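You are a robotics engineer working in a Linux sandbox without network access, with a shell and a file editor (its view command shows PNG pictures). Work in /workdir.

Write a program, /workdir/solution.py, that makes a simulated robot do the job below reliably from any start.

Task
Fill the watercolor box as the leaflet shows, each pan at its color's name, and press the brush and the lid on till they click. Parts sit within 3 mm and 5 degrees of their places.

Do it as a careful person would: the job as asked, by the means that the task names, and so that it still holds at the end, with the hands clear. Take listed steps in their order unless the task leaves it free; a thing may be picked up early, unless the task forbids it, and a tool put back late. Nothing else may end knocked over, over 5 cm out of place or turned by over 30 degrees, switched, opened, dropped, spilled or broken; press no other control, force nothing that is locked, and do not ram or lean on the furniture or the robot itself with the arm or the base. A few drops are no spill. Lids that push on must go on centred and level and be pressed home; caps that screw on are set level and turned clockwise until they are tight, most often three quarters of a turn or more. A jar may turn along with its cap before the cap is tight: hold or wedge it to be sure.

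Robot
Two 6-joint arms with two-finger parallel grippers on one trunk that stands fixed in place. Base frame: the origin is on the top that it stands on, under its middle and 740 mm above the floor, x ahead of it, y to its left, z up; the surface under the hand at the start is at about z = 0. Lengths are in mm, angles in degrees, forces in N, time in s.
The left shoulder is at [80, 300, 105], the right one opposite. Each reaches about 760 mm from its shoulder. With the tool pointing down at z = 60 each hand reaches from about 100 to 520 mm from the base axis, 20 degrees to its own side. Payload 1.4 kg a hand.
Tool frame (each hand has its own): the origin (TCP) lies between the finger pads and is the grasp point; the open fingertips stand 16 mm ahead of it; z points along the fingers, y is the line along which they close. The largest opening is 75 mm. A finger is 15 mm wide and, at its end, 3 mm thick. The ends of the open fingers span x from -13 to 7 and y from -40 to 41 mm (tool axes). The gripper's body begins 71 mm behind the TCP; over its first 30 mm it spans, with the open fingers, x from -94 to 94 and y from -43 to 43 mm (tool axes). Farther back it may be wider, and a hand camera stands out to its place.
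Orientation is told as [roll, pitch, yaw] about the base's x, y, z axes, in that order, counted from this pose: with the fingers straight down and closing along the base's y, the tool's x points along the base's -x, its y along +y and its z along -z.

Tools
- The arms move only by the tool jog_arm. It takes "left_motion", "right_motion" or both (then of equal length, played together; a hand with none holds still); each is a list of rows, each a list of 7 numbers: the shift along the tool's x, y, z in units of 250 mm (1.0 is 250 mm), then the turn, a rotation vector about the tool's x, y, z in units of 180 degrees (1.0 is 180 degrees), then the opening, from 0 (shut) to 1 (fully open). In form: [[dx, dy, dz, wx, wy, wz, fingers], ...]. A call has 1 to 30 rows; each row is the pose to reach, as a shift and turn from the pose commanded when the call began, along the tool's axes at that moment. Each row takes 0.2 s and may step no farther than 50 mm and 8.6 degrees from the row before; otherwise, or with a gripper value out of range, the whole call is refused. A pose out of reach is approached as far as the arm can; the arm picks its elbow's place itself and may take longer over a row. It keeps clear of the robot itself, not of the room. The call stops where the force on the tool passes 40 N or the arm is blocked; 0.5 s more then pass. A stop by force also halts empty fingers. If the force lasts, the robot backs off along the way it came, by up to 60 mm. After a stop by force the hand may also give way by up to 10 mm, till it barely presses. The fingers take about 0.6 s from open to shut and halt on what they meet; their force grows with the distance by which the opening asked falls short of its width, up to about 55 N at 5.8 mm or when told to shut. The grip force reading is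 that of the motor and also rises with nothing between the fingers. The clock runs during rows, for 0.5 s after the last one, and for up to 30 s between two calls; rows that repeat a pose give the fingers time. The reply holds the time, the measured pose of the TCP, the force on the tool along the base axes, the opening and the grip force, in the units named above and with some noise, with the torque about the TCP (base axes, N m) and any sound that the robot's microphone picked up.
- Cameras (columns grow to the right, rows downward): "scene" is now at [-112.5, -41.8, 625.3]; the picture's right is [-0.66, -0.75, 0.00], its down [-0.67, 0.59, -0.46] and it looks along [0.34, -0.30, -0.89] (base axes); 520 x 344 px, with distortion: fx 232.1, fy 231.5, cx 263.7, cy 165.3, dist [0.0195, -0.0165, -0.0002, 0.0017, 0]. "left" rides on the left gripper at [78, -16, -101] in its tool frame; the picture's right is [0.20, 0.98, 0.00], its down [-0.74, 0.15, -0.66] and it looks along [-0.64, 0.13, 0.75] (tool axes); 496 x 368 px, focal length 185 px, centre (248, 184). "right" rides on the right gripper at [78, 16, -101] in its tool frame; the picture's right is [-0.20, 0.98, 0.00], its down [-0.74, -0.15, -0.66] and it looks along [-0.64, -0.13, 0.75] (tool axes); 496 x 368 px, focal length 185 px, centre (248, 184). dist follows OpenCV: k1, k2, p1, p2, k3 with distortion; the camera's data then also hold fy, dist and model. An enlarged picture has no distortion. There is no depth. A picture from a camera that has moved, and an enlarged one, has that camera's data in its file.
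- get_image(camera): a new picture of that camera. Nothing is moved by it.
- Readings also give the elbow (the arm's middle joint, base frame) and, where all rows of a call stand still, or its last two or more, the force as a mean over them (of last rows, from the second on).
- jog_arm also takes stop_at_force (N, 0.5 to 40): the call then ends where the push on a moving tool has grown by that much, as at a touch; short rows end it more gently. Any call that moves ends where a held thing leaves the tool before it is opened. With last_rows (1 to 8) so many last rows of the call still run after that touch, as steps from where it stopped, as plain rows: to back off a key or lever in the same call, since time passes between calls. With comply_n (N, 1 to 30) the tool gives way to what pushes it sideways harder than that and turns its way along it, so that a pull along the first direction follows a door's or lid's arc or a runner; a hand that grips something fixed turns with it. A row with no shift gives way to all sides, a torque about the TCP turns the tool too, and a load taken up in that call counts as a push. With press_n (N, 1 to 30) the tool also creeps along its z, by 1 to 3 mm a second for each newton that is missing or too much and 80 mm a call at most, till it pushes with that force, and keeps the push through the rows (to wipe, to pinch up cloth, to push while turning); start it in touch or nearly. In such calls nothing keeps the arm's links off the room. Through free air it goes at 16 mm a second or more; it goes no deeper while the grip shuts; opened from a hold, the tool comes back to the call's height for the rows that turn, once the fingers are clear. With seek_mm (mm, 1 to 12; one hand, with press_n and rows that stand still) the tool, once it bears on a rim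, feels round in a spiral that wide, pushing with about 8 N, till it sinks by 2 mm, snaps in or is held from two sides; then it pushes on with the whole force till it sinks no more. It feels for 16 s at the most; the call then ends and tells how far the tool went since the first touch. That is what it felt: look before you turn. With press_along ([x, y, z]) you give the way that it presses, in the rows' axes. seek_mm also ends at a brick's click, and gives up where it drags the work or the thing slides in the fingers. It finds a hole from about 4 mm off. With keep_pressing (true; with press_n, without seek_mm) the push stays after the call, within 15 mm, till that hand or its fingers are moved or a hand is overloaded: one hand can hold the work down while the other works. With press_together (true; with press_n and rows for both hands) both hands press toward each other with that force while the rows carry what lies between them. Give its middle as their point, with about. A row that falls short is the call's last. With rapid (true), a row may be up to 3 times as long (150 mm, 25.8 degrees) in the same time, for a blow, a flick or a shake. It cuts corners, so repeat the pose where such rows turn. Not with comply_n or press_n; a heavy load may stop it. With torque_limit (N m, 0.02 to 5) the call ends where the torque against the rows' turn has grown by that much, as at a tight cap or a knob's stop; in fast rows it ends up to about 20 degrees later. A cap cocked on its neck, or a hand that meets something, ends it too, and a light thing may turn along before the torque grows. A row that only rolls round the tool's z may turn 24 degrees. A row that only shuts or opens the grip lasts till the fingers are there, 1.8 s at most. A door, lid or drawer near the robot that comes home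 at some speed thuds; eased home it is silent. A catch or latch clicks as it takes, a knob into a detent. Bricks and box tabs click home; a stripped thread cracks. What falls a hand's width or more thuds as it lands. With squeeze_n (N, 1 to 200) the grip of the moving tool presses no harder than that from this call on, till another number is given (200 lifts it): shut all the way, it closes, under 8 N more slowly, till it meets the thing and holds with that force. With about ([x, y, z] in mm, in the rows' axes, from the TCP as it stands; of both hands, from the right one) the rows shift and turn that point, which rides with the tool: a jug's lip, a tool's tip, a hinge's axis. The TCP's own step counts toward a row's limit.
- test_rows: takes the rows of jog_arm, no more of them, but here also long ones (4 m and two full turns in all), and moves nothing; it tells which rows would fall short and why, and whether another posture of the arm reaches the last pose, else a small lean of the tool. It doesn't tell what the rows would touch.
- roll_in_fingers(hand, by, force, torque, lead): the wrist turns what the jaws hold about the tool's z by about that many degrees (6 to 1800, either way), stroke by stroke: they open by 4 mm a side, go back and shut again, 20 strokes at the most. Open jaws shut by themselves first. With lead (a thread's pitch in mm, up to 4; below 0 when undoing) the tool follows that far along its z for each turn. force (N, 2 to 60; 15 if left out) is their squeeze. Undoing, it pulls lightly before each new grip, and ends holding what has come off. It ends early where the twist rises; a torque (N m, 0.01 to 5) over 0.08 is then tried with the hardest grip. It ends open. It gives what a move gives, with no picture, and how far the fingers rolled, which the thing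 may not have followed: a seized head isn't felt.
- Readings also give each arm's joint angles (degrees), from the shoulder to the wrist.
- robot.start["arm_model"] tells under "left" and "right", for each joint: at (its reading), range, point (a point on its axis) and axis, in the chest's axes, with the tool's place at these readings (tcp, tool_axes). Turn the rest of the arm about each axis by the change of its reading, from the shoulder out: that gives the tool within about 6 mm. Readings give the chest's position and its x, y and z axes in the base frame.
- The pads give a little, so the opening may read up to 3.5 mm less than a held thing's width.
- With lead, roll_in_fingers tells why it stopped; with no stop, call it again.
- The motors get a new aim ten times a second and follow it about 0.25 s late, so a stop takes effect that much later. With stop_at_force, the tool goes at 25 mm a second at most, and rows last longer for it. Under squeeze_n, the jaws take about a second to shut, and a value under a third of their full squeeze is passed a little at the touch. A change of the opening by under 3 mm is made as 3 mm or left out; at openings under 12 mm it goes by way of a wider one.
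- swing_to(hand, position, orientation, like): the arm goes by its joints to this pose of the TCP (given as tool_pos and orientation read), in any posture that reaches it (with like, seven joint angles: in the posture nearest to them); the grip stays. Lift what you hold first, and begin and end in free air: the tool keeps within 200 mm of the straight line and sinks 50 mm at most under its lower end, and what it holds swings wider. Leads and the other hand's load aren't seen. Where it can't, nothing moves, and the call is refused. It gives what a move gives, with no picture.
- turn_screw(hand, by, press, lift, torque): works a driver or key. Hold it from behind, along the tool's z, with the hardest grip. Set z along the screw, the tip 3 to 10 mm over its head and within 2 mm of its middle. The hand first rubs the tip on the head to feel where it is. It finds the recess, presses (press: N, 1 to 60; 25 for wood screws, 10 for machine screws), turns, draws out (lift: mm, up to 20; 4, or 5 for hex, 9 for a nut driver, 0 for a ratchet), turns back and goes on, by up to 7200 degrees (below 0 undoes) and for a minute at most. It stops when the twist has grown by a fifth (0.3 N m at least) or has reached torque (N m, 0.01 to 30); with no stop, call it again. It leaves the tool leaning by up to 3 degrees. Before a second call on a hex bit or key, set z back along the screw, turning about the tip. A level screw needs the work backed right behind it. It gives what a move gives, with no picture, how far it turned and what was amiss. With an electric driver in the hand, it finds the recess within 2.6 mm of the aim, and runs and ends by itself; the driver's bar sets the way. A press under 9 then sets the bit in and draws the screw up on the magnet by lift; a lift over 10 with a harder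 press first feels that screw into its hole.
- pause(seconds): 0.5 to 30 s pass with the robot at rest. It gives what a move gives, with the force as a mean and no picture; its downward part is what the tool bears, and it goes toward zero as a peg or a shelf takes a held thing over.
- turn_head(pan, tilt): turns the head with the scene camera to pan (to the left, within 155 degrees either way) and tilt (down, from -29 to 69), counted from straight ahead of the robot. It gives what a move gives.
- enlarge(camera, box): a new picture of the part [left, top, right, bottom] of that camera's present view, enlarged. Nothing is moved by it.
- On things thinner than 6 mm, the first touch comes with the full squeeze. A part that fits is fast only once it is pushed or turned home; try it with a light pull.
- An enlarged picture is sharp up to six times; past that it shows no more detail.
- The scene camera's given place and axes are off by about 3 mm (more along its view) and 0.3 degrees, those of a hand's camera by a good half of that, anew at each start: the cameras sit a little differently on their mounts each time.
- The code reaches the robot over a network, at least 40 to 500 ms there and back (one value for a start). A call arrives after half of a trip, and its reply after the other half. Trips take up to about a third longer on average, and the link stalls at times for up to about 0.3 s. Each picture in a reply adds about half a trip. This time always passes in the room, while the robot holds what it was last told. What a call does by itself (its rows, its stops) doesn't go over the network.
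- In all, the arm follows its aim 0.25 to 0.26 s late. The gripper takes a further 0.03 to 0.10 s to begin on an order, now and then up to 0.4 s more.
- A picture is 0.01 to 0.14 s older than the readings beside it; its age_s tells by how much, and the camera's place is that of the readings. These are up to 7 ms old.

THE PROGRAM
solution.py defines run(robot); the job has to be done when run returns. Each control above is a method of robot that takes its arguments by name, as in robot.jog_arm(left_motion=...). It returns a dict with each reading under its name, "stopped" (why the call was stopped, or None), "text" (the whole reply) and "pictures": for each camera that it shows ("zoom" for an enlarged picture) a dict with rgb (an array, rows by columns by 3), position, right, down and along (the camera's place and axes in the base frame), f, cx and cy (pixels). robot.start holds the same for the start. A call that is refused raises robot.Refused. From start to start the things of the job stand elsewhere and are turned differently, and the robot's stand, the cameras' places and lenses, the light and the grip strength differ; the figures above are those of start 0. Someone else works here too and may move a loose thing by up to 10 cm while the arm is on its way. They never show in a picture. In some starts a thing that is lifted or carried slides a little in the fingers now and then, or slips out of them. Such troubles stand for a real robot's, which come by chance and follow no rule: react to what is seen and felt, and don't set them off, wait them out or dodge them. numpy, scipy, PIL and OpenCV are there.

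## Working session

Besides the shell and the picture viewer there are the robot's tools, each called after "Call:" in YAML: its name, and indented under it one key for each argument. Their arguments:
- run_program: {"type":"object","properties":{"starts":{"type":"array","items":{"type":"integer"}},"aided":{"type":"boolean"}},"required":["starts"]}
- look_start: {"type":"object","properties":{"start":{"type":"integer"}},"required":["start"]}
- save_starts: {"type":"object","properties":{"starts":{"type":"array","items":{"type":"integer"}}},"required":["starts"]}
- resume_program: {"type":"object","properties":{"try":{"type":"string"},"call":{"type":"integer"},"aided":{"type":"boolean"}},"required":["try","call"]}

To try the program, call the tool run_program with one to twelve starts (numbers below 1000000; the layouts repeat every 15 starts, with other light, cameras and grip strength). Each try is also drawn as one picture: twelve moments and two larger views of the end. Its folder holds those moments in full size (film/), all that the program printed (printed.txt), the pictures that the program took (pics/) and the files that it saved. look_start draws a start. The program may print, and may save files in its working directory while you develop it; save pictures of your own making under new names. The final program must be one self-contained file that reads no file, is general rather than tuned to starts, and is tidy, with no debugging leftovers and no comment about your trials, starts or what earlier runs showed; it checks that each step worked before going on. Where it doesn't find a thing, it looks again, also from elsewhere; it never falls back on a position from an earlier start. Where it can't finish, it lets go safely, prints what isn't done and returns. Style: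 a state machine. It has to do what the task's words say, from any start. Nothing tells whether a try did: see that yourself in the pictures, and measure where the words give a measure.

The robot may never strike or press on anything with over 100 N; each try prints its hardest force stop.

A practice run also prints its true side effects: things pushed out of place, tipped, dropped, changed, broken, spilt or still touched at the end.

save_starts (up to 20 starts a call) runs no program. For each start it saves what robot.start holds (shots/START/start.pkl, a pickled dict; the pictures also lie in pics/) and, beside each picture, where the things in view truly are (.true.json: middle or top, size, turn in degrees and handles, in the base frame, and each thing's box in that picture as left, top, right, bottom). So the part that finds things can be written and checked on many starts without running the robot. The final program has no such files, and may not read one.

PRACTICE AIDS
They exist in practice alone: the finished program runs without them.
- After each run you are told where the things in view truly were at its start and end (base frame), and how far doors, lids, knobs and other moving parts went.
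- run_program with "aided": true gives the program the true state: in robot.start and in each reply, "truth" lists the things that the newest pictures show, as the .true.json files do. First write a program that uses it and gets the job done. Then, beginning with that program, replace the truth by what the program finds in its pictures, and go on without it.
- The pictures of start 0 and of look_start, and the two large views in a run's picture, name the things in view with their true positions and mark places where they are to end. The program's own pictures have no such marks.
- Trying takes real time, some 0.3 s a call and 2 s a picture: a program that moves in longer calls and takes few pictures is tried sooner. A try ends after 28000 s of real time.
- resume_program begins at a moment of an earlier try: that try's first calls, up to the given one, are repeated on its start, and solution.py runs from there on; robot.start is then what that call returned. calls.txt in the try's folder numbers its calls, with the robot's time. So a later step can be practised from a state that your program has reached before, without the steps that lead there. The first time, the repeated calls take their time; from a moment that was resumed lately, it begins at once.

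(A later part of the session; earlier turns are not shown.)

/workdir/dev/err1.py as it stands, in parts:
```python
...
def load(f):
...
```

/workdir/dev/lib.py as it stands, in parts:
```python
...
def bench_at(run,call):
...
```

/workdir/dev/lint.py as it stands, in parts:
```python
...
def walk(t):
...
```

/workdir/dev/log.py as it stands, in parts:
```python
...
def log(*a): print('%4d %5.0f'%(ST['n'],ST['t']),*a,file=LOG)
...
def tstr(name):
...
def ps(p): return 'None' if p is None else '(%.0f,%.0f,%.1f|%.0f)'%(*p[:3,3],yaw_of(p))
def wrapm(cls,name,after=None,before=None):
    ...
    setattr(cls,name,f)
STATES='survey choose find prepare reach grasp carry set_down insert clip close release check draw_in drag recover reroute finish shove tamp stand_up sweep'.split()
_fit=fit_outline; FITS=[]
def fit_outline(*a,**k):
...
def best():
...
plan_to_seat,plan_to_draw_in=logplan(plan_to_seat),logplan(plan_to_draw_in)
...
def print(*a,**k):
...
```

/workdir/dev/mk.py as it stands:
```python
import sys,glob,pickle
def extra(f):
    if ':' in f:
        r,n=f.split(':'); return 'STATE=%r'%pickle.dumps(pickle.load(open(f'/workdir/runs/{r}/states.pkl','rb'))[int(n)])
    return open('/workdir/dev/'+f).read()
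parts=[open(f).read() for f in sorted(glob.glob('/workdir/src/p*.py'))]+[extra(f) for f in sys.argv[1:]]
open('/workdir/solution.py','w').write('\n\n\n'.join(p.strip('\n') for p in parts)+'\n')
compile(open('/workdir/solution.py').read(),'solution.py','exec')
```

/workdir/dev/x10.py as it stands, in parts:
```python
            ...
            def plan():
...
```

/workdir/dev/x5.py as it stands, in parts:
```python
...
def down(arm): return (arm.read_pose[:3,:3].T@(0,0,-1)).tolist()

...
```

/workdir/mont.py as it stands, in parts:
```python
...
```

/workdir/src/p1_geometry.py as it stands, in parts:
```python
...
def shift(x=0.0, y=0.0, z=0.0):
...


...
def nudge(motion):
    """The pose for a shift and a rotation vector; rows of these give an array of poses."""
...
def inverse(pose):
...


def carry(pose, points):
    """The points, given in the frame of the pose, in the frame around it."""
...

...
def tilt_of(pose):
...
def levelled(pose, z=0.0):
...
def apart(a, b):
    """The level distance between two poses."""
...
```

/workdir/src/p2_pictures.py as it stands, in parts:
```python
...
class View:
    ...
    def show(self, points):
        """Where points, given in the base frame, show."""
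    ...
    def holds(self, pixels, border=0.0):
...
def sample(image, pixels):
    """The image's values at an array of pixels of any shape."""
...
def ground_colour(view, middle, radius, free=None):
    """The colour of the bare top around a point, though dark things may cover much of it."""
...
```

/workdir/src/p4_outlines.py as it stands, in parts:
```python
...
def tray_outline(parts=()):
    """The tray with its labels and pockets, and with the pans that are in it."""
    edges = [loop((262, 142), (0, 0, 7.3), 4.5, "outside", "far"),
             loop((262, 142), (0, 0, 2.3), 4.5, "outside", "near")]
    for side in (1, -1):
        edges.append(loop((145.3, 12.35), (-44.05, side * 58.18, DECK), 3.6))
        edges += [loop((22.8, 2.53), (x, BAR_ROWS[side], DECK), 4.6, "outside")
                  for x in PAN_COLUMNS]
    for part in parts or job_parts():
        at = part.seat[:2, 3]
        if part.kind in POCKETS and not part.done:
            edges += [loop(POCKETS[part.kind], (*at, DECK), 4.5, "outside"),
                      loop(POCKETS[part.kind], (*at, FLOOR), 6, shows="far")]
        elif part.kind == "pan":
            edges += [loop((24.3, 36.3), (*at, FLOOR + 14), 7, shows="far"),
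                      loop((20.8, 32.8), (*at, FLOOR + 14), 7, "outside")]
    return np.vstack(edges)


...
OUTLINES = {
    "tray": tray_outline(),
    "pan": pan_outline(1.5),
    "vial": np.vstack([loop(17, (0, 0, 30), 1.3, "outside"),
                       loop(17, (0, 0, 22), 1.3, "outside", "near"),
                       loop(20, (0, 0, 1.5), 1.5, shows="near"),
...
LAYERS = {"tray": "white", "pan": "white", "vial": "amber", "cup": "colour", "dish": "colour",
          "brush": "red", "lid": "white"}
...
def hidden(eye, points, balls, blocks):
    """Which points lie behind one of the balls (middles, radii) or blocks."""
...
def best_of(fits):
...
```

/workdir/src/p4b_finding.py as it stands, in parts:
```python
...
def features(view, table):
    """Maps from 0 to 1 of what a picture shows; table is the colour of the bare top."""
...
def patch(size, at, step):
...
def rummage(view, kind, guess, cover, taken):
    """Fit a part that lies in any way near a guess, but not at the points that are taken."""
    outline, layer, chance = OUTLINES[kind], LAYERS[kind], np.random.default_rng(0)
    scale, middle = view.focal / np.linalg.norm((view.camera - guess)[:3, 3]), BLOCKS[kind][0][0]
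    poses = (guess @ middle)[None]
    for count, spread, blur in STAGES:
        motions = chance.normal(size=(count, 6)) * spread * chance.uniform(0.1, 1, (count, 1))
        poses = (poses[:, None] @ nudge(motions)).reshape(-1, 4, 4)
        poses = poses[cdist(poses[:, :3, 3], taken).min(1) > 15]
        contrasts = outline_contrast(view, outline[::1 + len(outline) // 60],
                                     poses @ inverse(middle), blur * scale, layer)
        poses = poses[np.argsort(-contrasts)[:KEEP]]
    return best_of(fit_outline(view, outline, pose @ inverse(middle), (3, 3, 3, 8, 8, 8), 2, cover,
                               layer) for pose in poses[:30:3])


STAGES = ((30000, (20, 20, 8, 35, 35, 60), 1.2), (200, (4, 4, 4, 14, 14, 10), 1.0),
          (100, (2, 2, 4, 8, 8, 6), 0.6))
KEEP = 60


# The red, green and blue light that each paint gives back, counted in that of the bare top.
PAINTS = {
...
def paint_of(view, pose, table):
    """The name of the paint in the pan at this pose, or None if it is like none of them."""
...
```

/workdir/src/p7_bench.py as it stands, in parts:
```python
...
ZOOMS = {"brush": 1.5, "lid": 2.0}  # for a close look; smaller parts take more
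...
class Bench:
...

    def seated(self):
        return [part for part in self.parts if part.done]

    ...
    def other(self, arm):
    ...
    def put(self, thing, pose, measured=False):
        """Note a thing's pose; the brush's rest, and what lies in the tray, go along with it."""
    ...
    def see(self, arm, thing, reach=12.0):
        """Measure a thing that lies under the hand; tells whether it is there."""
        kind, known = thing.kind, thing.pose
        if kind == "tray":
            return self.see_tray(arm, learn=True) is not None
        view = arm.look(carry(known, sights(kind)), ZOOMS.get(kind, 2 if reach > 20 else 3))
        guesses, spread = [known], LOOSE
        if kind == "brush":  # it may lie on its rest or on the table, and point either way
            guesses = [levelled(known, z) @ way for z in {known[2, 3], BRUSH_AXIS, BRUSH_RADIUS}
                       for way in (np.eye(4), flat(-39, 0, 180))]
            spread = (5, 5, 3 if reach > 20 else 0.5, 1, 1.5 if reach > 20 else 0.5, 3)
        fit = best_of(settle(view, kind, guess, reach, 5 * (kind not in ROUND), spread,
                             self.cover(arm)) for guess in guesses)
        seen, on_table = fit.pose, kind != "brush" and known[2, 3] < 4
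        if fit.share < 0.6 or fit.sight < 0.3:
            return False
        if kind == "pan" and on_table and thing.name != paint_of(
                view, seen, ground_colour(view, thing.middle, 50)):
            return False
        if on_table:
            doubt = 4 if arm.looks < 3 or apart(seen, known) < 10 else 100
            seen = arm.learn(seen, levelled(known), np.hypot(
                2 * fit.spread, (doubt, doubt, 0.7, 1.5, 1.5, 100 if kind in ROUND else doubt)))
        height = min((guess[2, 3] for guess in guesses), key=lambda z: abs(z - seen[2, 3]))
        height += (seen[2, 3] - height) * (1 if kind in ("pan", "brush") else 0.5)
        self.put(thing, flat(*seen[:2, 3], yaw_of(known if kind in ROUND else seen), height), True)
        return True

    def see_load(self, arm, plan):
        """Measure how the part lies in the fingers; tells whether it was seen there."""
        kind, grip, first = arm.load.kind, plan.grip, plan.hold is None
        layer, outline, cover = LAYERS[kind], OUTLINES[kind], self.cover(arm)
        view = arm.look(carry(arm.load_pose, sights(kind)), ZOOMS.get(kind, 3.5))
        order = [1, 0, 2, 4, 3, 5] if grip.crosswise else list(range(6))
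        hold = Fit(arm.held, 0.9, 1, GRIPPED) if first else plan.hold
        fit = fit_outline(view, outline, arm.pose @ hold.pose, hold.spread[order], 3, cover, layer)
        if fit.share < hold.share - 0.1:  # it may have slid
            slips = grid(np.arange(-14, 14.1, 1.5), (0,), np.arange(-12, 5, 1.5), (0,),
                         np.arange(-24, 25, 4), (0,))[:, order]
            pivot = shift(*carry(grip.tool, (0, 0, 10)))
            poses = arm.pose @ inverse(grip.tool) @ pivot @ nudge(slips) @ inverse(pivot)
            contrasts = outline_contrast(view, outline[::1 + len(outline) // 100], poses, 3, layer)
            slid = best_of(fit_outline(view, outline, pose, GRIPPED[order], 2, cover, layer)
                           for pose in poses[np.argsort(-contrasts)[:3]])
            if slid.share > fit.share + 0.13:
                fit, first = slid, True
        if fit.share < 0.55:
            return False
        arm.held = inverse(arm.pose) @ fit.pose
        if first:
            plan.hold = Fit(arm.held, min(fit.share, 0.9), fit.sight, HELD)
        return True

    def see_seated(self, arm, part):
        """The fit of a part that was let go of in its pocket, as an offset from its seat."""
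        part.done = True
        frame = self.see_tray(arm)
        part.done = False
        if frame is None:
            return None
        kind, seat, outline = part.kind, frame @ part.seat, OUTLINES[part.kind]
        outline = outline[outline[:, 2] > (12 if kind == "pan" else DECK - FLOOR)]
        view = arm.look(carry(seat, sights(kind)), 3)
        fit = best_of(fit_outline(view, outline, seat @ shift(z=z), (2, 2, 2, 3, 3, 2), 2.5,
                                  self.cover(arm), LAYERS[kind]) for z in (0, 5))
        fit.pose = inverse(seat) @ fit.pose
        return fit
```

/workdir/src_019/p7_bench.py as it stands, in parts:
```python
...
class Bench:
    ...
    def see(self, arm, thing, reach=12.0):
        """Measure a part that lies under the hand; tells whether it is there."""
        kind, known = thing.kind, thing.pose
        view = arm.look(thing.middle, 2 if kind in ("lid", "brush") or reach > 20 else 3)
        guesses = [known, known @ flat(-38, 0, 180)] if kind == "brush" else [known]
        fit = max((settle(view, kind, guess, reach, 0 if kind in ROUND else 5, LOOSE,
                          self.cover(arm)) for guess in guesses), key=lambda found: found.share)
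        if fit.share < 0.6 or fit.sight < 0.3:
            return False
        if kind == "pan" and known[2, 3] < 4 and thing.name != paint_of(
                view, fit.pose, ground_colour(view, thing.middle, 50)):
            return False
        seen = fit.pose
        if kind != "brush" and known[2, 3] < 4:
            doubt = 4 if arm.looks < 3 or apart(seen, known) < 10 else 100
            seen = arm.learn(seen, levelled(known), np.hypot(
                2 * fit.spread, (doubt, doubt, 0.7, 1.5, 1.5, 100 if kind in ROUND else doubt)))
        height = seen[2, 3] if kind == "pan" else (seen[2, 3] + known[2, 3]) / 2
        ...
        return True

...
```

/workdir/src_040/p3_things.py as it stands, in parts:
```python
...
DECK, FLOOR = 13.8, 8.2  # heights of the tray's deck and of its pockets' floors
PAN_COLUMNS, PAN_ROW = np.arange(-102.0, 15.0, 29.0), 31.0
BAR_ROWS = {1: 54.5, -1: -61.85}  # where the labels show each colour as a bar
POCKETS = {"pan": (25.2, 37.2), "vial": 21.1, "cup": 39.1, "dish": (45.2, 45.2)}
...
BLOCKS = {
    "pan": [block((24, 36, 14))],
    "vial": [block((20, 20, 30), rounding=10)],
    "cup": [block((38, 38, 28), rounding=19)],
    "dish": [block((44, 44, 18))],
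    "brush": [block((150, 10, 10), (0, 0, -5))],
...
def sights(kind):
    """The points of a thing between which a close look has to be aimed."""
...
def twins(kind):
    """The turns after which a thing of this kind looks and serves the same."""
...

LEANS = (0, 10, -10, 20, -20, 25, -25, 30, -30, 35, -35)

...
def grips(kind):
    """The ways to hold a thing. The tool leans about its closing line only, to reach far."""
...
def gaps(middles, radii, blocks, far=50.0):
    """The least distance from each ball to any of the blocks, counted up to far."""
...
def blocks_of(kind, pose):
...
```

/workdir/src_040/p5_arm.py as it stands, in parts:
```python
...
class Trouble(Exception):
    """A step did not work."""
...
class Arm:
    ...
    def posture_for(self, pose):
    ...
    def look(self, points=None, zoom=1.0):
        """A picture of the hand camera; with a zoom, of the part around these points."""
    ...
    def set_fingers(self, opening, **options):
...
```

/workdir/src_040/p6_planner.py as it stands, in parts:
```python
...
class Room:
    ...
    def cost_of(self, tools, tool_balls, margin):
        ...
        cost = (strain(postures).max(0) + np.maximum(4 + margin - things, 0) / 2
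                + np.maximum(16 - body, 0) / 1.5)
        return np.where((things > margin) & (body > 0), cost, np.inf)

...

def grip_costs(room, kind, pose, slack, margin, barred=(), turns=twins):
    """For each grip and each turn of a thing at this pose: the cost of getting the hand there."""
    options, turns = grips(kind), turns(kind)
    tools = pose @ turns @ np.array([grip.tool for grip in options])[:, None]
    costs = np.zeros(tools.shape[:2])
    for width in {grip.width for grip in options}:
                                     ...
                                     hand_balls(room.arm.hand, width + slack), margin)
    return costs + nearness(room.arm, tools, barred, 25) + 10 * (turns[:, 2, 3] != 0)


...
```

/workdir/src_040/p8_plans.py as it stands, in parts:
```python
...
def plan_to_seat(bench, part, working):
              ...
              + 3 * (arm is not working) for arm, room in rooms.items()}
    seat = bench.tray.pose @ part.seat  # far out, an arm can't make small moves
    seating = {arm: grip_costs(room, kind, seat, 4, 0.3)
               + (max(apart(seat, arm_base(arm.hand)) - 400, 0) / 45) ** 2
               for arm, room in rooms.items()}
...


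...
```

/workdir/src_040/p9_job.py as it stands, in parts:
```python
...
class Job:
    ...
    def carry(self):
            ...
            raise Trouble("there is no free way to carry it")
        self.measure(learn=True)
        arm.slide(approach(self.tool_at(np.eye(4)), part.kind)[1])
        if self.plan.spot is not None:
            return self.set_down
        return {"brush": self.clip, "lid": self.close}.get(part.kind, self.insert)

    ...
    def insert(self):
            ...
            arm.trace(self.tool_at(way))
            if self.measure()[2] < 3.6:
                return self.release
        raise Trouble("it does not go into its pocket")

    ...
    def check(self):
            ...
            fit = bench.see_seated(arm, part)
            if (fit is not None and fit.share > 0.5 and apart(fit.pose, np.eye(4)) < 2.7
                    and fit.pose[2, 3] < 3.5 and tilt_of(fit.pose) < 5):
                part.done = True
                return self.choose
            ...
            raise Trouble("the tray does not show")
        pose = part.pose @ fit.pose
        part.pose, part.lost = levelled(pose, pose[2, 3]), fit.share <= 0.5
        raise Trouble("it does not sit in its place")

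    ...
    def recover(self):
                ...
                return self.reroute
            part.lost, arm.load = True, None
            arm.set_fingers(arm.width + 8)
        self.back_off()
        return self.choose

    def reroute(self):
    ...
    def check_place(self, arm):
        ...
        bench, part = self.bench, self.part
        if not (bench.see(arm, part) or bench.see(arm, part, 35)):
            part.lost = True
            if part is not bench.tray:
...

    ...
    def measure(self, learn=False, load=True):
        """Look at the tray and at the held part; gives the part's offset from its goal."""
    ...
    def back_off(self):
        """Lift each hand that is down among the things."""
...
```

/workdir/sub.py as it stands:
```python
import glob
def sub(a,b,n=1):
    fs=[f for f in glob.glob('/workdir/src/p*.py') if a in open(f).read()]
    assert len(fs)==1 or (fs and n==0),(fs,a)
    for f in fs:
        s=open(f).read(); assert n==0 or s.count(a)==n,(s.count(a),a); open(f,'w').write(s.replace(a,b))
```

View /workdir/pics/v1.png

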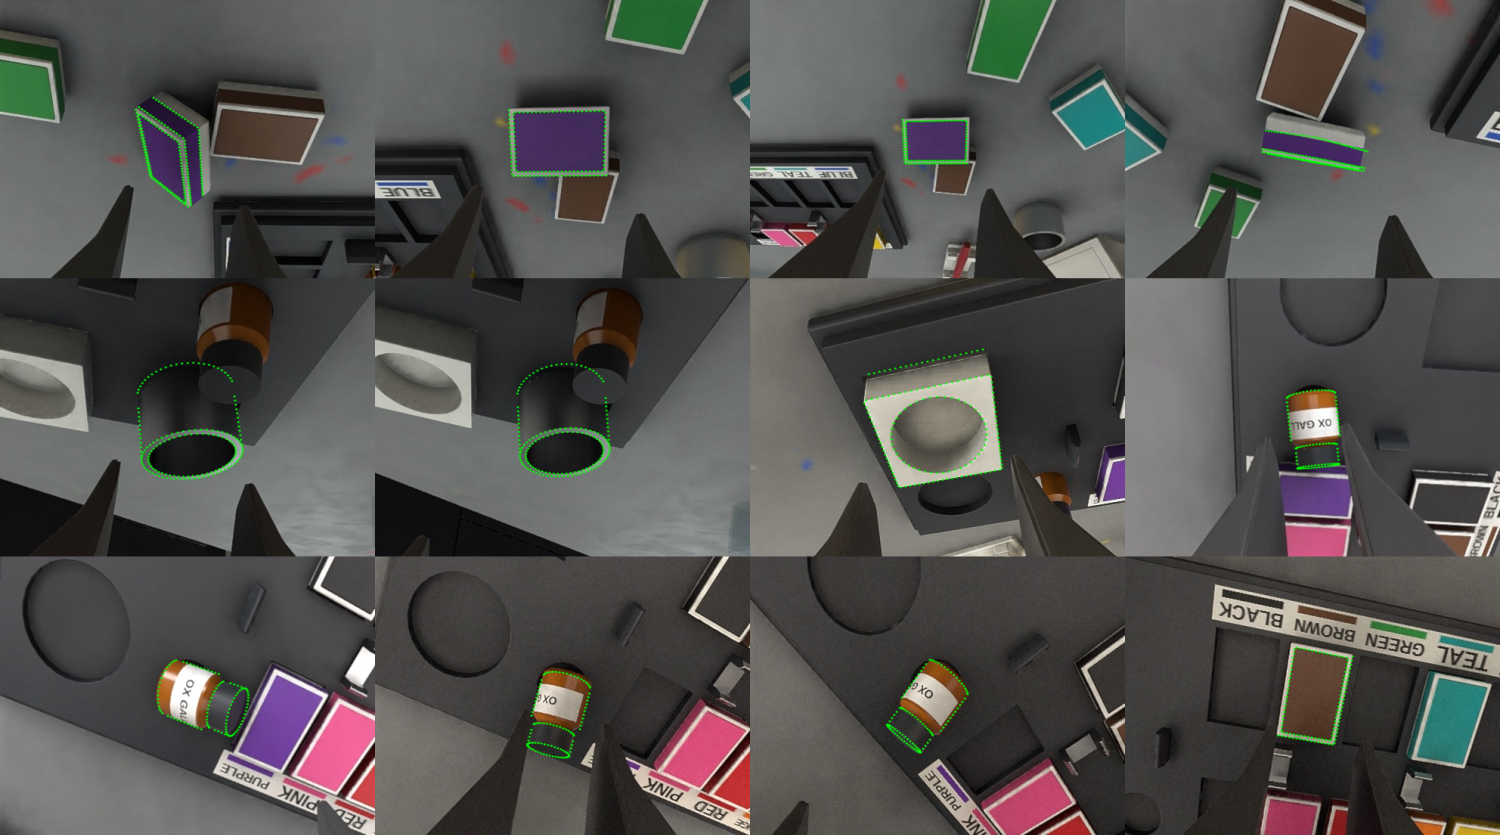

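```bash
cd /workdir; cat > e1.py <<'EOF'
from sub import sub
sub('''    for count, spread, blur in STAGES:
''','''    for count, spread, blur in ((40000, (20, 20, 8, 40, 40, 60), 1.2),
                                (200, (4, 4, 4, 14, 14, 10), 1), (100, (2, 2, 4, 8, 8, 6), 0.6)):
''')
sub('[:KEEP]]','[:60]]')
sub('''STAGES = ((30000, (20, 20, 8, 35, 35, 60), 1.2), (200, (4, 4, 4, 14, 14, 10), 1.0),
          (100, (2, 2, 4, 8, 8, 6), 0.6))
KEEP = 60


''','')
sub('''LEANS = (0,''','''def sits(kind, offset):
    """Whether a part at this offset from its seat is down in its pocket, with all its corners."""
    highest = offset[2, 3] + abs(offset[2, :2]) @ BLOCKS[kind][0][1][:2]
    return apart(offset, np.eye(4)) < 2.7 and highest < (3.6 if kind == "pan" else 3.0)


LEANS = (0,''')
sub('''                + np.maximum(16 - body, 0) / 1.5)''','''                + np.maximum(16 - body, 0) / 1.5 + np.maximum(8 - body, 0) * 4)''')
sub('''    seat = bench.tray.pose @ part.seat  # far out, an arm can't make small moves
    seating = {arm: grip_costs(room, kind, seat, 4, 0.3)
''','''    # At the seat, the camera has to see the tray's labels; far out, an arm makes no small moves.
    seat = bench.tray.pose @ part.seat
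    behind = (inverse(tools_for(kind, part.seat, twins)) @ (*LABELS_MIDDLE, 1))[..., 0]
    seating = {arm: grip_costs(room, kind, seat, 4, 0.3) + np.maximum(behind - 40, 0) / 20
''')
sub('''def grip_costs(room, kind, pose, slack, margin, barred=(), turns=twins):
    """For each grip and each turn of a thing at this pose: the cost of getting the hand there."""
    options, turns = grips(kind), turns(kind)
    tools = pose @ turns @ np.array([grip.tool for grip in options])[:, None]
''','''def tools_for(kind, pose, turns):
    """The tool's pose for each grip and each turn of a thing at this pose."""
    return pose @ turns(kind) @ np.array([grip.tool for grip in grips(kind)])[:, None]


def grip_costs(room, kind, pose, slack, margin, barred=(), turns=twins):
    """For each grip and each turn of a thing at this pose: the cost of getting the hand there."""
    options, tools = grips(kind), tools_for(kind, pose, turns)
''')
sub('10 * (turns[:, 2, 3] != 0)','10 * (turns(kind)[:, 2, 3] != 0)')
sub('''BAR_ROWS = {''','''LABELS_MIDDLE = (-44.05, 0.0, DECK)  # between the two strips with the colours' names
BAR_ROWS = {''')
sub('(-44.05, side * 58.18, DECK)','(LABELS_MIDDLE[0], side * 58.18, DECK)')
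# looking
sub('''        view = arm.look(carry(known, sights(kind)), ZOOMS.get(kind, 2 if reach > 20 else 3))
''','''        if kind in POCKETS and (known[2, 3] > 4 or tilt_of(known) > 5):
            return False
        view = arm.look(carry(known, sights(kind)), ZOOMS.get(kind, 2 if reach > 20 else 3))
''')
sub('''        seen, on_table = fit.pose, kind != "brush" and known[2, 3] < 4
        if fit.share < 0.6 or fit.sight < 0.3:
            return False
        if kind == "pan" and on_table and thing.name != paint_of(
                view, seen, ground_colour(view, thing.middle, 50)):
            return False
        if on_table:
''','''        seen = fit.pose
        if fit.share < 0.6 or fit.sight < 0.3 or not self.matches(view, thing, seen):
            return False
        if kind != "brush" and known[2, 3] < 4:
''')
sub('''    def see_load(self, arm, plan):
        """Measure how the part lies in the fingers; tells whether it was seen there."""
        kind, grip, first = arm.load.kind, plan.grip, plan.hold is None
        layer, outline, cover = LAYERS[kind], OUTLINES[kind], self.cover(arm)
''','''    def matches(self, view, thing, pose):
        """Whether what shows at a pose can be this thing: a pan on the table by its paint."""
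        return (thing.kind != "pan" or gaps(pose[:3, 3], 0, self.deck()) < 10
                or thing.name == paint_of(view, pose, ground_colour(view, pose[:3, 3], 50)))

    def fit_astray(self, arm, part, guess):
        """The fit of a small part near a guess, where it may lie tilted or on top of something."""
        kind, cover = part.kind, self.cover(arm, self.deck())
        view = arm.look(carry(guess, sights(kind)), 2.5)
        fit = fit_outline(view, OUTLINES[kind], guess, (2, 2, 2, 3, 3, 2), 2.5, cover, LAYERS[kind])
        if fit.share < 0.8:
            taken = [other.middle for other in self.parts if other is not part and not other.lost]
            fit = best_of([fit, rummage(view, kind, guess, cover, taken)])
        fit.pose = max(fit.pose @ twins(kind), key=lambda pose: (pose * guess)[:3, :3].sum())
        fit.share *= fit.sight > 0.3 and self.matches(view, part, fit.pose)
        return fit

    def see_astray(self, arm, part):
        """Measure a part that does not stand on the table; tells whether it is there."""
        fit = self.fit_astray(arm, part, part.pose) if part.kind in POCKETS else None
        if fit is None or fit.share < 0.7:
            return False
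        self.put(part, fit.pose)
        return True

    def see_bare(self, arm, spot):
        """Whether nothing shows on the table where the held part is to be set down."""
        view, pose = arm.look(), arm.load_pose
        size = 2 * BLOCKS[arm.load.kind][0][1][:2] + 30
        points = carry(levelled(spot), np.pad(patch(size, (0, 0), 2), ((0, 0), (0, 1))))
        cover = self.cover(arm, blocks_of(arm.load.kind, pose)[arm.load.kind == "lid":])
        points = points[~hidden(view.camera[:3, 3], points, *cover) & view.holds(view.show(points))]
        bare = features(view, ground_colour(view, spot[:3, 3], 80))["bare"]
        points = points[sample(bare, view.show(points)) < 0.3]
        return (cdist(points, points) < 7).sum(1).max(initial=0) < 33

    def see_load(self, arm, plan):
        """Measure how the part lies in the fingers; tells whether it was seen there."""
        kind, grip, first = arm.load.kind, plan.grip, plan.hold is None
        layer, outline, cover = LAYERS[kind], OUTLINES[kind], self.cover(arm, self.deck())
''')
sub('''        kind, seat, outline = part.kind, frame @ part.seat, OUTLINES[part.kind]
        outline = outline[outline[:, 2] > (12 if kind == "pan" else DECK - FLOOR)]
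        view = arm.look(carry(seat, sights(kind)), 3)
        fit = best_of(fit_outline(view, outline, seat @ shift(z=z), (2, 2, 2, 3, 3, 2), 2.5,
                                  self.cover(arm), LAYERS[kind]) for z in (0, 5))
        fit.pose = inverse(seat) @ fit.pose
''','''        fit = self.fit_astray(arm, part, frame @ part.seat)
        fit.pose = inverse(frame @ part.seat) @ fit.pose
''')
sub('''    def seated(self):
''','''    def deck(self):
        return blocks_of("tray", self.tray.pose)[:1]

    def seated(self):
''')
# job
sub('''            if self.measure()[2] < 3.6:
''','''            if sits(part.kind, nudge(self.measure())):
''')
sub('''            if (fit is not None and fit.share > 0.5 and apart(fit.pose, np.eye(4)) < 2.7
                    and fit.pose[2, 3] < 3.5 and tilt_of(fit.pose) < 5):
''','''            if fit is not None and fit.share > 0.55 and sits(part.kind, fit.pose):
''')
sub('''        pose = part.pose @ fit.pose
        part.pose, part.lost = levelled(pose, pose[2, 3]), fit.share <= 0.5
''','''        part.pose, part.lost = part.pose @ fit.pose, fit.share <= 0.55
''')
sub('''        self.measure(learn=True)
''','''        self.measure(learn=True)
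        if self.plan.spot is not None and not bench.see_bare(arm, self.plan.spot):
            raise Trouble("something lies where it was to be set down")
''')
sub('''        if not (bench.see(arm, part) or bench.see(arm, part, 35)):
''','''        if not (bench.see(arm, part) or bench.see(arm, part, 35) or bench.see_astray(arm, part)):
''')
sub('''            part.lost, arm.load = True, None
            arm.set_fingers(arm.width + 8)
        self.back_off()
        return self.choose
''','''            return self.retrieve
        self.back_off()
        return self.choose

    def retrieve(self):
        """Look for a thing that has left the fingers, first right under them."""
        bench, arm, part = self.bench, self.arm, self.part
        fallen = levelled(arm.load_pose)
        part.lost, arm.load = True, None
        arm.set_fingers(arm.width + 8)
        self.back_off()
        if part.kind in POCKETS:
            part.pose = shift(z=DECK * (gaps(fallen[:3, 3], 0, bench.deck()) < 1)) @ fallen
            bench.see_astray(arm, part)
        return self.choose
''')
EOF
PYTHONPATH=. python3 e1.py; cd dev; sed -i "s/finish shove tamp stand_up sweep/finish shove tamp retrieve/" log.py; cat >> log.py <<'EOF'
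wrapm(Bench,'fit_astray',lambda s,r,b,arm,p,g:len(FITS)>1 and log('  astray',best(),'%.2f'%r.share,ps(r.pose),'tilt %.0f'%tilt_of(r.pose),tstr(p.name)),clear)
wrapm(Bench,'see_bare',lambda s,r,b,*a:log('  bare',r))
EOF
python3 mk.py; python3 lint.py | grep -v "unused local"; python3 mk.py log.py 041_start31:138; python3 - <<'EOF'
from lib import *
print(list(pickle.load(open('/workdir/runs/041_start31/states.pkl','rb'))))
b=bench_at('041_start50',164); p=plan_to_seat(b,part(b,'purple'),b.arms[0]); print(p.cost,p.twin[2,3],p.spot,p.arm.posture_for(part(b,'purple').pose@p.twin@p.grip.tool))
EOF
```

```text
unused __getattr__
[22, 28, 55, 83, 111, 138, 152, 157, 233, 262, 332, 359, 364, 391, 418, 445, 459, 482, 507, 536, 566, 601, 611, 634]
13.738493042794932 0.0 None [ 44.88 -20.54 146.55  58.56  -5.68  33.51]
```

```bash
cd /workdir/dev; cat > until.py <<'EOF'
def SETUP(job):
    choose=job.choose; first=[]
    def limited():
        nxt=choose()
        if job.part is not None and job.part.kind!='tray':
            if not first: first.append(job.part)
            if job.part is not first[0] and (first[0].done or first[0].tries>=8): job.finish=lambda:None; return None
        return nxt
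    job.choose=limited
EOF
python3 mk.py log.py 041_start31:138 until.py
```

```text
(no output)
```

Call:
resume_program:
  try: "041_start31"
  call: 138
  aided: true

```text
start 31: the program ran to its end; ended at 210 s after 55 calls; force stops 0; side effects: none; picture: runs/043_start31/film.png
truly, at the start (base frame, mm): watercolor tray middle [533.0, 147.0, 14.0], turned -15.0 degrees; yellow paint pan middle [248.0, 9.0, 7.0], turned 32.0 degrees; orange paint pan middle [467.0, -32.0, 7.0], turned 101.0 degrees; red paint pan middle [98.0, 9.0, 7.0], turned 53.0 degrees; pink paint pan middle [295.0, -72.0, 7.0], turned -159.0 degrees; purple paint pan middle [327.0, -157.0, 7.0], turned 27.0 degrees; blue paint pan middle [213.0, 189.0, 7.0], turned 10.0 degrees; teal paint pan middle [263.0, 118.0, 7.0], turned 28.0 degrees; green paint pan middle [298.0, 66.0, 7.0], turned -28.0 degrees; brown paint pan middle [368.0, 61.0, 7.0], turned 154.0 degrees; black paint pan middle [135.0, 199.0, 7.0], turned -26.0 degrees; amber vial middle [526.0, 386.0, 15.0], turned 61.0 degrees; steel water cup middle [292.0, 225.0, 14.0], turned -165.0 degrees; square mixing dish middle [109.0, 130.0, 9.0], turned -3.0 degrees; travel brush middle [385.0, 310.0, 17.0], turned 68.0 degrees; clear lid middle [697.0, 395.0, 30.0], turned 143.0 degrees
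truly, at the end (base frame, mm): watercolor tray middle [533.0, 147.0, 14.0], turned -15.0 degrees; yellow paint pan middle [443.0, 204.0, 15.0], turned -15.0 degrees; orange paint pan middle [470.0, 197.0, 15.0], turned 165.0 degrees; red paint pan middle [498.0, 188.0, 15.0], turned 165.0 degrees; pink paint pan middle [526.0, 181.0, 15.0], turned 165.0 degrees; purple paint pan middle [554.0, 174.0, 15.0], turned 165.0 degrees; blue paint pan middle [213.0, 189.0, 7.0], turned 10.0 degrees; teal paint pan middle [263.0, 118.0, 7.0], turned 28.0 degrees; green paint pan middle [298.0, 66.0, 7.0], turned -28.0 degrees; brown paint pan middle [341.0, 145.0, 7.0], turned 156.0 degrees; black paint pan middle [135.0, 199.0, 7.0], turned -26.0 degrees; steel water cup middle [292.0, 225.0, 14.0], turned -165.0 degrees; square mixing dish middle [109.0, 130.0, 9.0], turned -3.0 degrees; travel brush middle [385.0, 310.0, 17.0], turned 68.0 degrees; clear lid middle [697.0, 395.0, 30.0], turned 143.0 degrees; brush rest middle [385.0, 310.0, 8.0], turned 68.0 degrees
real 85 sim 209
```

```bash
cd /workdir; cut -c1-190 $(ls -d runs/0*_start31 | tail -1)/log.txt | head -70; cd dev; python3 mk.py log.py 041_start50:164 until.py
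```

```text
  13   160 CHOOSE  left
  13   160 PREPARE purple left
  13   160   plan left cost 15.9 w 24 lean 20 tip [0.  0.  9.2] spot (180,80,0.0|120) 
  13   160 REACH purple left
  14   170   go left True [-60.  48.  49.  62.   2.   1.]
  15   170   see True 1.00/1.00/2 (324,-152,0.0|27) (327,-153,0.2|28) true [327.0, -157.0, 7.0] yaw 27.0 tilt 0 z [0.0, 14.0]
  15   170 GRASP purple left
  19   174   load True 0.99/0.76/1 [ 0.1 -0.7 -0.8  0.5 -0.2  0.2] w 23.0
  20   176 CARRY purple left
  21   179   go left True [-67.  -2. 119.  64. -18. -99.]
  22   179   load True 0.98/0.72/1 [ 0.1 -0.7 -0.7  0.5 -0.2  0.2] w 23.0
  22   179   offset [-0.4  8.3 39.1  0.3  0.2 -0.2] F [1.8, -0.6, 1.1] [-339.2 -196.8   31.8]
  23   179   bare True
  24   180 SET_DOWN purple left
  28   184   see True 1.00/1.00/2 (180,80,0.0|120) (179,81,-0.5|120) true [183.0, 77.0, 7.0] yaw 120.0 tilt 0 z [0.0, 14.0]
  28   184 CHOOSE purple left
  28   184 PREPARE purple left
  28   184   plan left cost 9.2 w 36 lean 20 tip [0.  0.  9.2] spot None 
  28   184 REACH purple left
  29   189   go left True [-62. -15. 131.  43.   0.  -3.]
  30   189   see True 1.00/1.00/2 (179,81,-0.5|120) (180,79,-0.3|120) true [183.0, 77.0, 7.0] yaw 120.0 tilt 0 z [0.0, 14.0]
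  30   189 GRASP purple left
  34   194   load True 0.93/0.83/1 [-0.3 -0.1  0.2 -0.4 -0.7  0.4] w 34.9
  35   195 CARRY purple left
  36   199   go left True [-14.  44.  55.  60.   1.  -1.]
  37   199   tray 0.85/0.62/1 [-0.2 -0.2  0.3 -0.3  0.1 -0.1]
  38   199   load True 1.00/0.82/1 [-0.4 -0.1  0.2 -0.4 -0.4  0.4] w 34.9
  38   199   offset [-7.6  0.  40.   0.3  0.   0.2] F [-8.1, 3.0, -2.1] [-8.   0.6 39.8]
  39   200 INSERT purple left
  41   201   tray 0.76/0.60/1 [ 0.2  1.   1.  -0.4 -0.1  0. ]
  42   201   load True 1.00/0.86/1 [-0.4 -0.1  0.2 -0.4 -0.3  0.4] w 34.9
  42   201   offset [-0.9 -1.7  7.1  0.   0.5 -0.1] F [5.9, -1.9, 1.9] [-1.2 -1.7  6.8]
  44   202   tray 0.76/0.60/1 [ 0.2  2.   1.3 -0.4 -0.1  0.1]
  44   202   offset [-0.3 -1.7  6.   0.1  0.1 -0.1] F [7.2, -1.1, 0.2] [-1.2 -1.7  5.8]
  46   203   tray 0.75/0.58/1 [ 0.1  2.4  1.4 -0.4 -0.1  0.1]
  46   203   offset [ 1.   0.   8.6  0.1 -0.1 -0. ] F [-1.0, 0.1, -1.9] [ 0.5 -0.2  8.8]
  48   204   tray 0.74/0.58/1 [-0.   2.5  1.2 -0.4 -0.1  0.1]
  48   204   offset [-0.5  0.1  8.3  0.1  0.1 -0. ] F [4.4, -2.2, 0.5] [-1.7  0.3  7.8]
  50   206   tray 0.74/0.60/1 [ 0.1  2.3  0.6 -0.4 -0.1  0.2]
  51   206   load True 0.82/0.82/1 [-0.4 -0.1  0.2 -0.4 -0.3  0.4] w 34.9
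  51   206   offset [ 0.6  0.2  0.8 -0.3 -0.4  0.1] F [-0.6, -0.4, 0.8] [-0.7  0.5  0.8]
  51   206 RELEASE purple left
  53   209 CHECK purple left
  54   209   tray 0.82/0.67/1 [ 0.2  2.3  1.  -0.4  0.   0.1]
  55   209   astray 0.75/0.94/11 0.75 (553,181,8.3|-14) tilt 2 true [554.0, 174.0, 15.0] yaw 165.0 tilt 0 z [8.0, 22.0]
  55   209   seated 0.75 [ 1.3  0.4 -0.6  1.1  1.9  0.6] [-0.7  0.5 -0.2] true [554.0, 174.0, 15.0] yaw 165.0 tilt 0 z [8.0, 22.0]
  55   209 CHOOSE purple left
```

Call:
resume_program:
  try: "041_start50"
  call: 166
  aided: true

```text
start 50: the program ran to its end; ended at 297 s after 85 calls; force stops 0; side effects: none; picture: runs/044_start50/film.png
truly, at the start (base frame, mm): watercolor tray middle [211.0, 64.0, 14.0], turned -158.0 degrees; yellow paint pan middle [339.0, 223.0, 7.0], turned -7.0 degrees; orange paint pan middle [218.0, 371.0, 7.0], turned 156.0 degrees; red paint pan middle [308.0, 387.0, 7.0], turned 105.0 degrees; pink paint pan middle [261.0, 457.0, 7.0], turned 29.0 degrees; blue paint pan middle [316.0, 323.0, 7.0], turned -86.0 degrees; teal paint pan middle [423.0, 301.0, 7.0], turned 67.0 degrees; green paint pan middle [270.0, 261.0, 7.0], turned -51.0 degrees; brown paint pan middle [127.0, 225.0, 7.0], turned -71.0 degrees; black paint pan middle [413.0, 368.0, 7.0], turned -86.0 degrees; amber vial middle [468.0, 375.0, 15.0], turned 102.0 degrees; steel water cup middle [377.0, 487.0, 14.0], turned 119.0 degrees; square mixing dish middle [437.0, 168.0, 9.0], turned -157.0 degrees; travel brush middle [449.0, 35.0, 17.0], turned -92.0 degrees; clear lid middle [255.0, -251.0, 30.0], turned 86.0 degrees; wine can middle [510.0, -475.0, 48.0], turned 90.0 degrees
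truly, at the end (base frame, mm): watercolor tray middle [211.0, 64.0, 14.0], turned -158.0 degrees; orange paint pan middle [290.0, 62.0, 15.0], turned 22.0 degrees; red paint pan middle [263.0, 51.0, 15.0], turned 22.0 degrees; pink paint pan middle [236.0, 41.0, 15.0], turned 22.0 degrees; purple paint pan middle [210.0, 30.0, 15.0], turned 22.0 degrees; green paint pan middle [270.0, 261.0, 7.0], turned -51.0 degrees; brown paint pan middle [127.0, 225.0, 7.0], turned -71.0 degrees; square mixing dish middle [437.0, 168.0, 9.0], turned -157.0 degrees; travel brush middle [449.0, 35.0, 17.0], turned -92.0 degrees; clear lid middle [255.0, -251.0, 30.0], turned 86.0 degrees; brush rest middle [449.0, 35.0, 8.0], turned -92.0 degrees; leaflet middle [582.0, 102.0, 133.0], turned -90.0 degrees; wine can middle [510.0, -475.0, 48.0], turned 90.0 degrees
purple: the fingers did not get down beside it
real 132 sim 297
```

```bash
cd /workdir; cut -c1-190 $(ls -d runs/0*_start50 | tail -1)/log.txt | grep -v -E "CHOOSE|PREPARE|REACH|RECOVER" | head -50
```

```text
  13   225   plan left cost 13.7 w 36 lean 10 tip [0.  0.  8.3] spot None 
  14   230   go left True [ 44. -23. 139.  69.  -6.  32.]
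  15   230   see True 1.00/1.00/2 (107,388,0.0|10) (109,383,0.0|10) true [109.0, 385.0, 7.0] yaw -170.0 tilt 0 z [0.0, 14.0]
  15   230 GRASP purple left
  21   236 !! purple: the fingers did not get down beside it
  22   238   plan left cost 25.2 w 36 lean 20 tip [5.5 0.  9.2] spot None ASKEW
  23   243   go left True [ 42.  -7. 132.  72.  -4.  31.]
  24   243   see True 1.00/1.00/2 (109,383,0.0|10) (108,383,0.4|10) true [109.0, 385.0, 7.0] yaw -170.0 tilt 0 z [0.0, 14.0]
  24   243 GRASP purple left
  28   247   load True 0.93/0.92/1 [-0.5 -0.3  4.   0.7  0.8 -1.2] w 35.5
  29   249 CARRY purple left
  31   255   go left True [-84.  15. 106.  63. -17.  70.]
  32   255   tray 0.90/0.62/1 [-0.2 -1.   0.5 -0.3  0.1  0.1]
  33   255   load True 0.99/0.90/1 [-0.6 -0.2  4.   0.9  1.  -1.5] w 35.5
  33   255   offset [ 7.  -0.2 38.2  0.5 -0.3  0.1] F [-0.1, 2.2, -1.1] [ 7.7  1.2 34.8]
  34   257 INSERT purple left
  36   258   tray 0.90/0.57/1 [ 0.  -1.1  0.5 -0.2  0.2  0.2]
  37   258   load True 0.98/0.90/1 [-0.6 -0.2  4.   0.9  1.  -1.5] w 35.5
  37   258   offset [-1.3 -2.3  8.1 -0.5 -0.   0. ] F [-0.3, 0.3, 0.8] [-0.7 -0.8  5.8]
  39   259   tray 0.91/0.56/1 [ 1.1 -0.9  0.7 -0.2  0.2 -0.1]
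  39   259   offset [-1.4 -0.2  7.   0.   0.1  0.2] F [0.5, 2.1, 0.0] [-1.3  0.5  4.8]
  41   260   tray 0.90/0.57/1 [ 1.3 -1.2  0.8 -0.2  0.2 -0.1]
  41   260   offset [-0.   0.8  7.7  0.2  0.1  0.2] F [-0.5, -0.6, -0.6] [0.4 2.  4.8]
  43   262   tray 0.91/0.57/1 [ 1.2 -0.7  0.8 -0.1  0.2 -0.1]
  43   262   offset [ 0.2 -0.4  8.1  0.1  0.1 -0.1] F [1.4, -2.9, -0.3] [1.  0.7 5.8]
  45   264   tray 0.91/0.56/1 [-0.3 -0.9 -0.4 -0.   0.1  0.2]
  46   264   load True 0.93/0.90/1 [-0.6 -0.2  4.1  0.9  1.  -1.4] w 35.5
  46   264   offset [-0.4 -0.   4.3  0.   0.6 -0.4] F [-2.7, 1.4, 7.4] [0.  1.1 1.8]
  49   267   tray 0.86/0.56/1 [-0.3 -0.8  0.6  0.1  0.2  0.2]
  50   267   load True 0.97/0.90/1 [-0.5 -0.2  3.9  0.9  0.8 -1.4] w 35.5
  50   267   offset [ 2.8  1.5  9.5  5.2 -8.6  0. ] F [0.1, -3.6, -0.7] [2.6 2.2 3.8]
  52   268   tray 0.85/0.57/1 [-0.6 -0.7  0.7  0.1  0.2  0.2]
  52   268   offset [ 1.9  1.5 10.9  5.7 -8.6  0.1] F [0.5, -0.9, -1.7] [1.3 1.6 4.8]
  54   269   tray 0.84/0.57/1 [ 0.7 -0.6  0.7  0.1  0.3 -0. ]
  54   269   offset [ 0.8  2.3 12.2  5.9 -8.3  0.3] F [0.7, 1.4, 0.3] [0.4 2.  6.8]
  56   270   tray 0.85/0.57/1 [ 0.8 -0.6  0.8  0.1  0.3 -0.1]
  56   270   offset [ 2.   2.2 11.4  5.5 -8.3 -0.1] F [-0.6, -2.1, -1.4] [1.7 2.6 5.8]
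  58   274   tray 0.90/0.55/1 [-0.3 -0.9 -0.1 -0.2  0.2  0.2]
  59   274   load True 1.00/0.91/1 [-0.6 -0.2  3.9  0.9  1.  -1.5] w 35.5
  59   274   offset [-0.9 -1.   4.4  0.2  0.8 -0.3] F [-2.5, 1.9, 8.0] [-0.3  0.1  1.8]
  62   277   tray 0.91/0.59/1 [-0.4 -1.8  0.7 -0.4  0.1  0.1]
  63   277   load True 1.00/0.90/1 [-0.6 -0.2  4.   0.9  1.  -1.4] w 35.5
  63   277   offset [ 2.2 -2.6 10.9 -4.8 -8.7  0.2] F [-0.6, 3.9, -0.7] [ 1.5 -0.6  7.8]
  65   279   tray 0.91/0.58/1 [-0.3 -1.6  0.6 -0.6  0.1  0.1]
  65   279   offset [ 2.2 -1.7 11.1 -5.8 -8.5  0.1] F [-0.1, 3.8, -0.8] [1.9 0.3 7.8]
  67   280   tray 0.90/0.60/1 [ 0.6 -1.3  0.9 -0.5  0.1 -0.1]
  67   280   offset [ 1.  -3.1 11.5 -5.9 -8.2  0.2] F [0.9, -4.2, -1.1] [ 1.1 -1.5  7.8]
  69   281   tray 0.90/0.59/1 [ 0.5 -1.3  0.7 -0.4  0.1 -0. ]
  69   281   offset [ 1.3 -2.  11.3 -5.5 -8.3  0.1] F [0.1, -2.2, -0.3] [ 0.6 -0.2  7.8]
  71   285   tray 0.91/0.56/1 [-0.2 -0.9 -0.3 -0.2  0.1  0.2]
```

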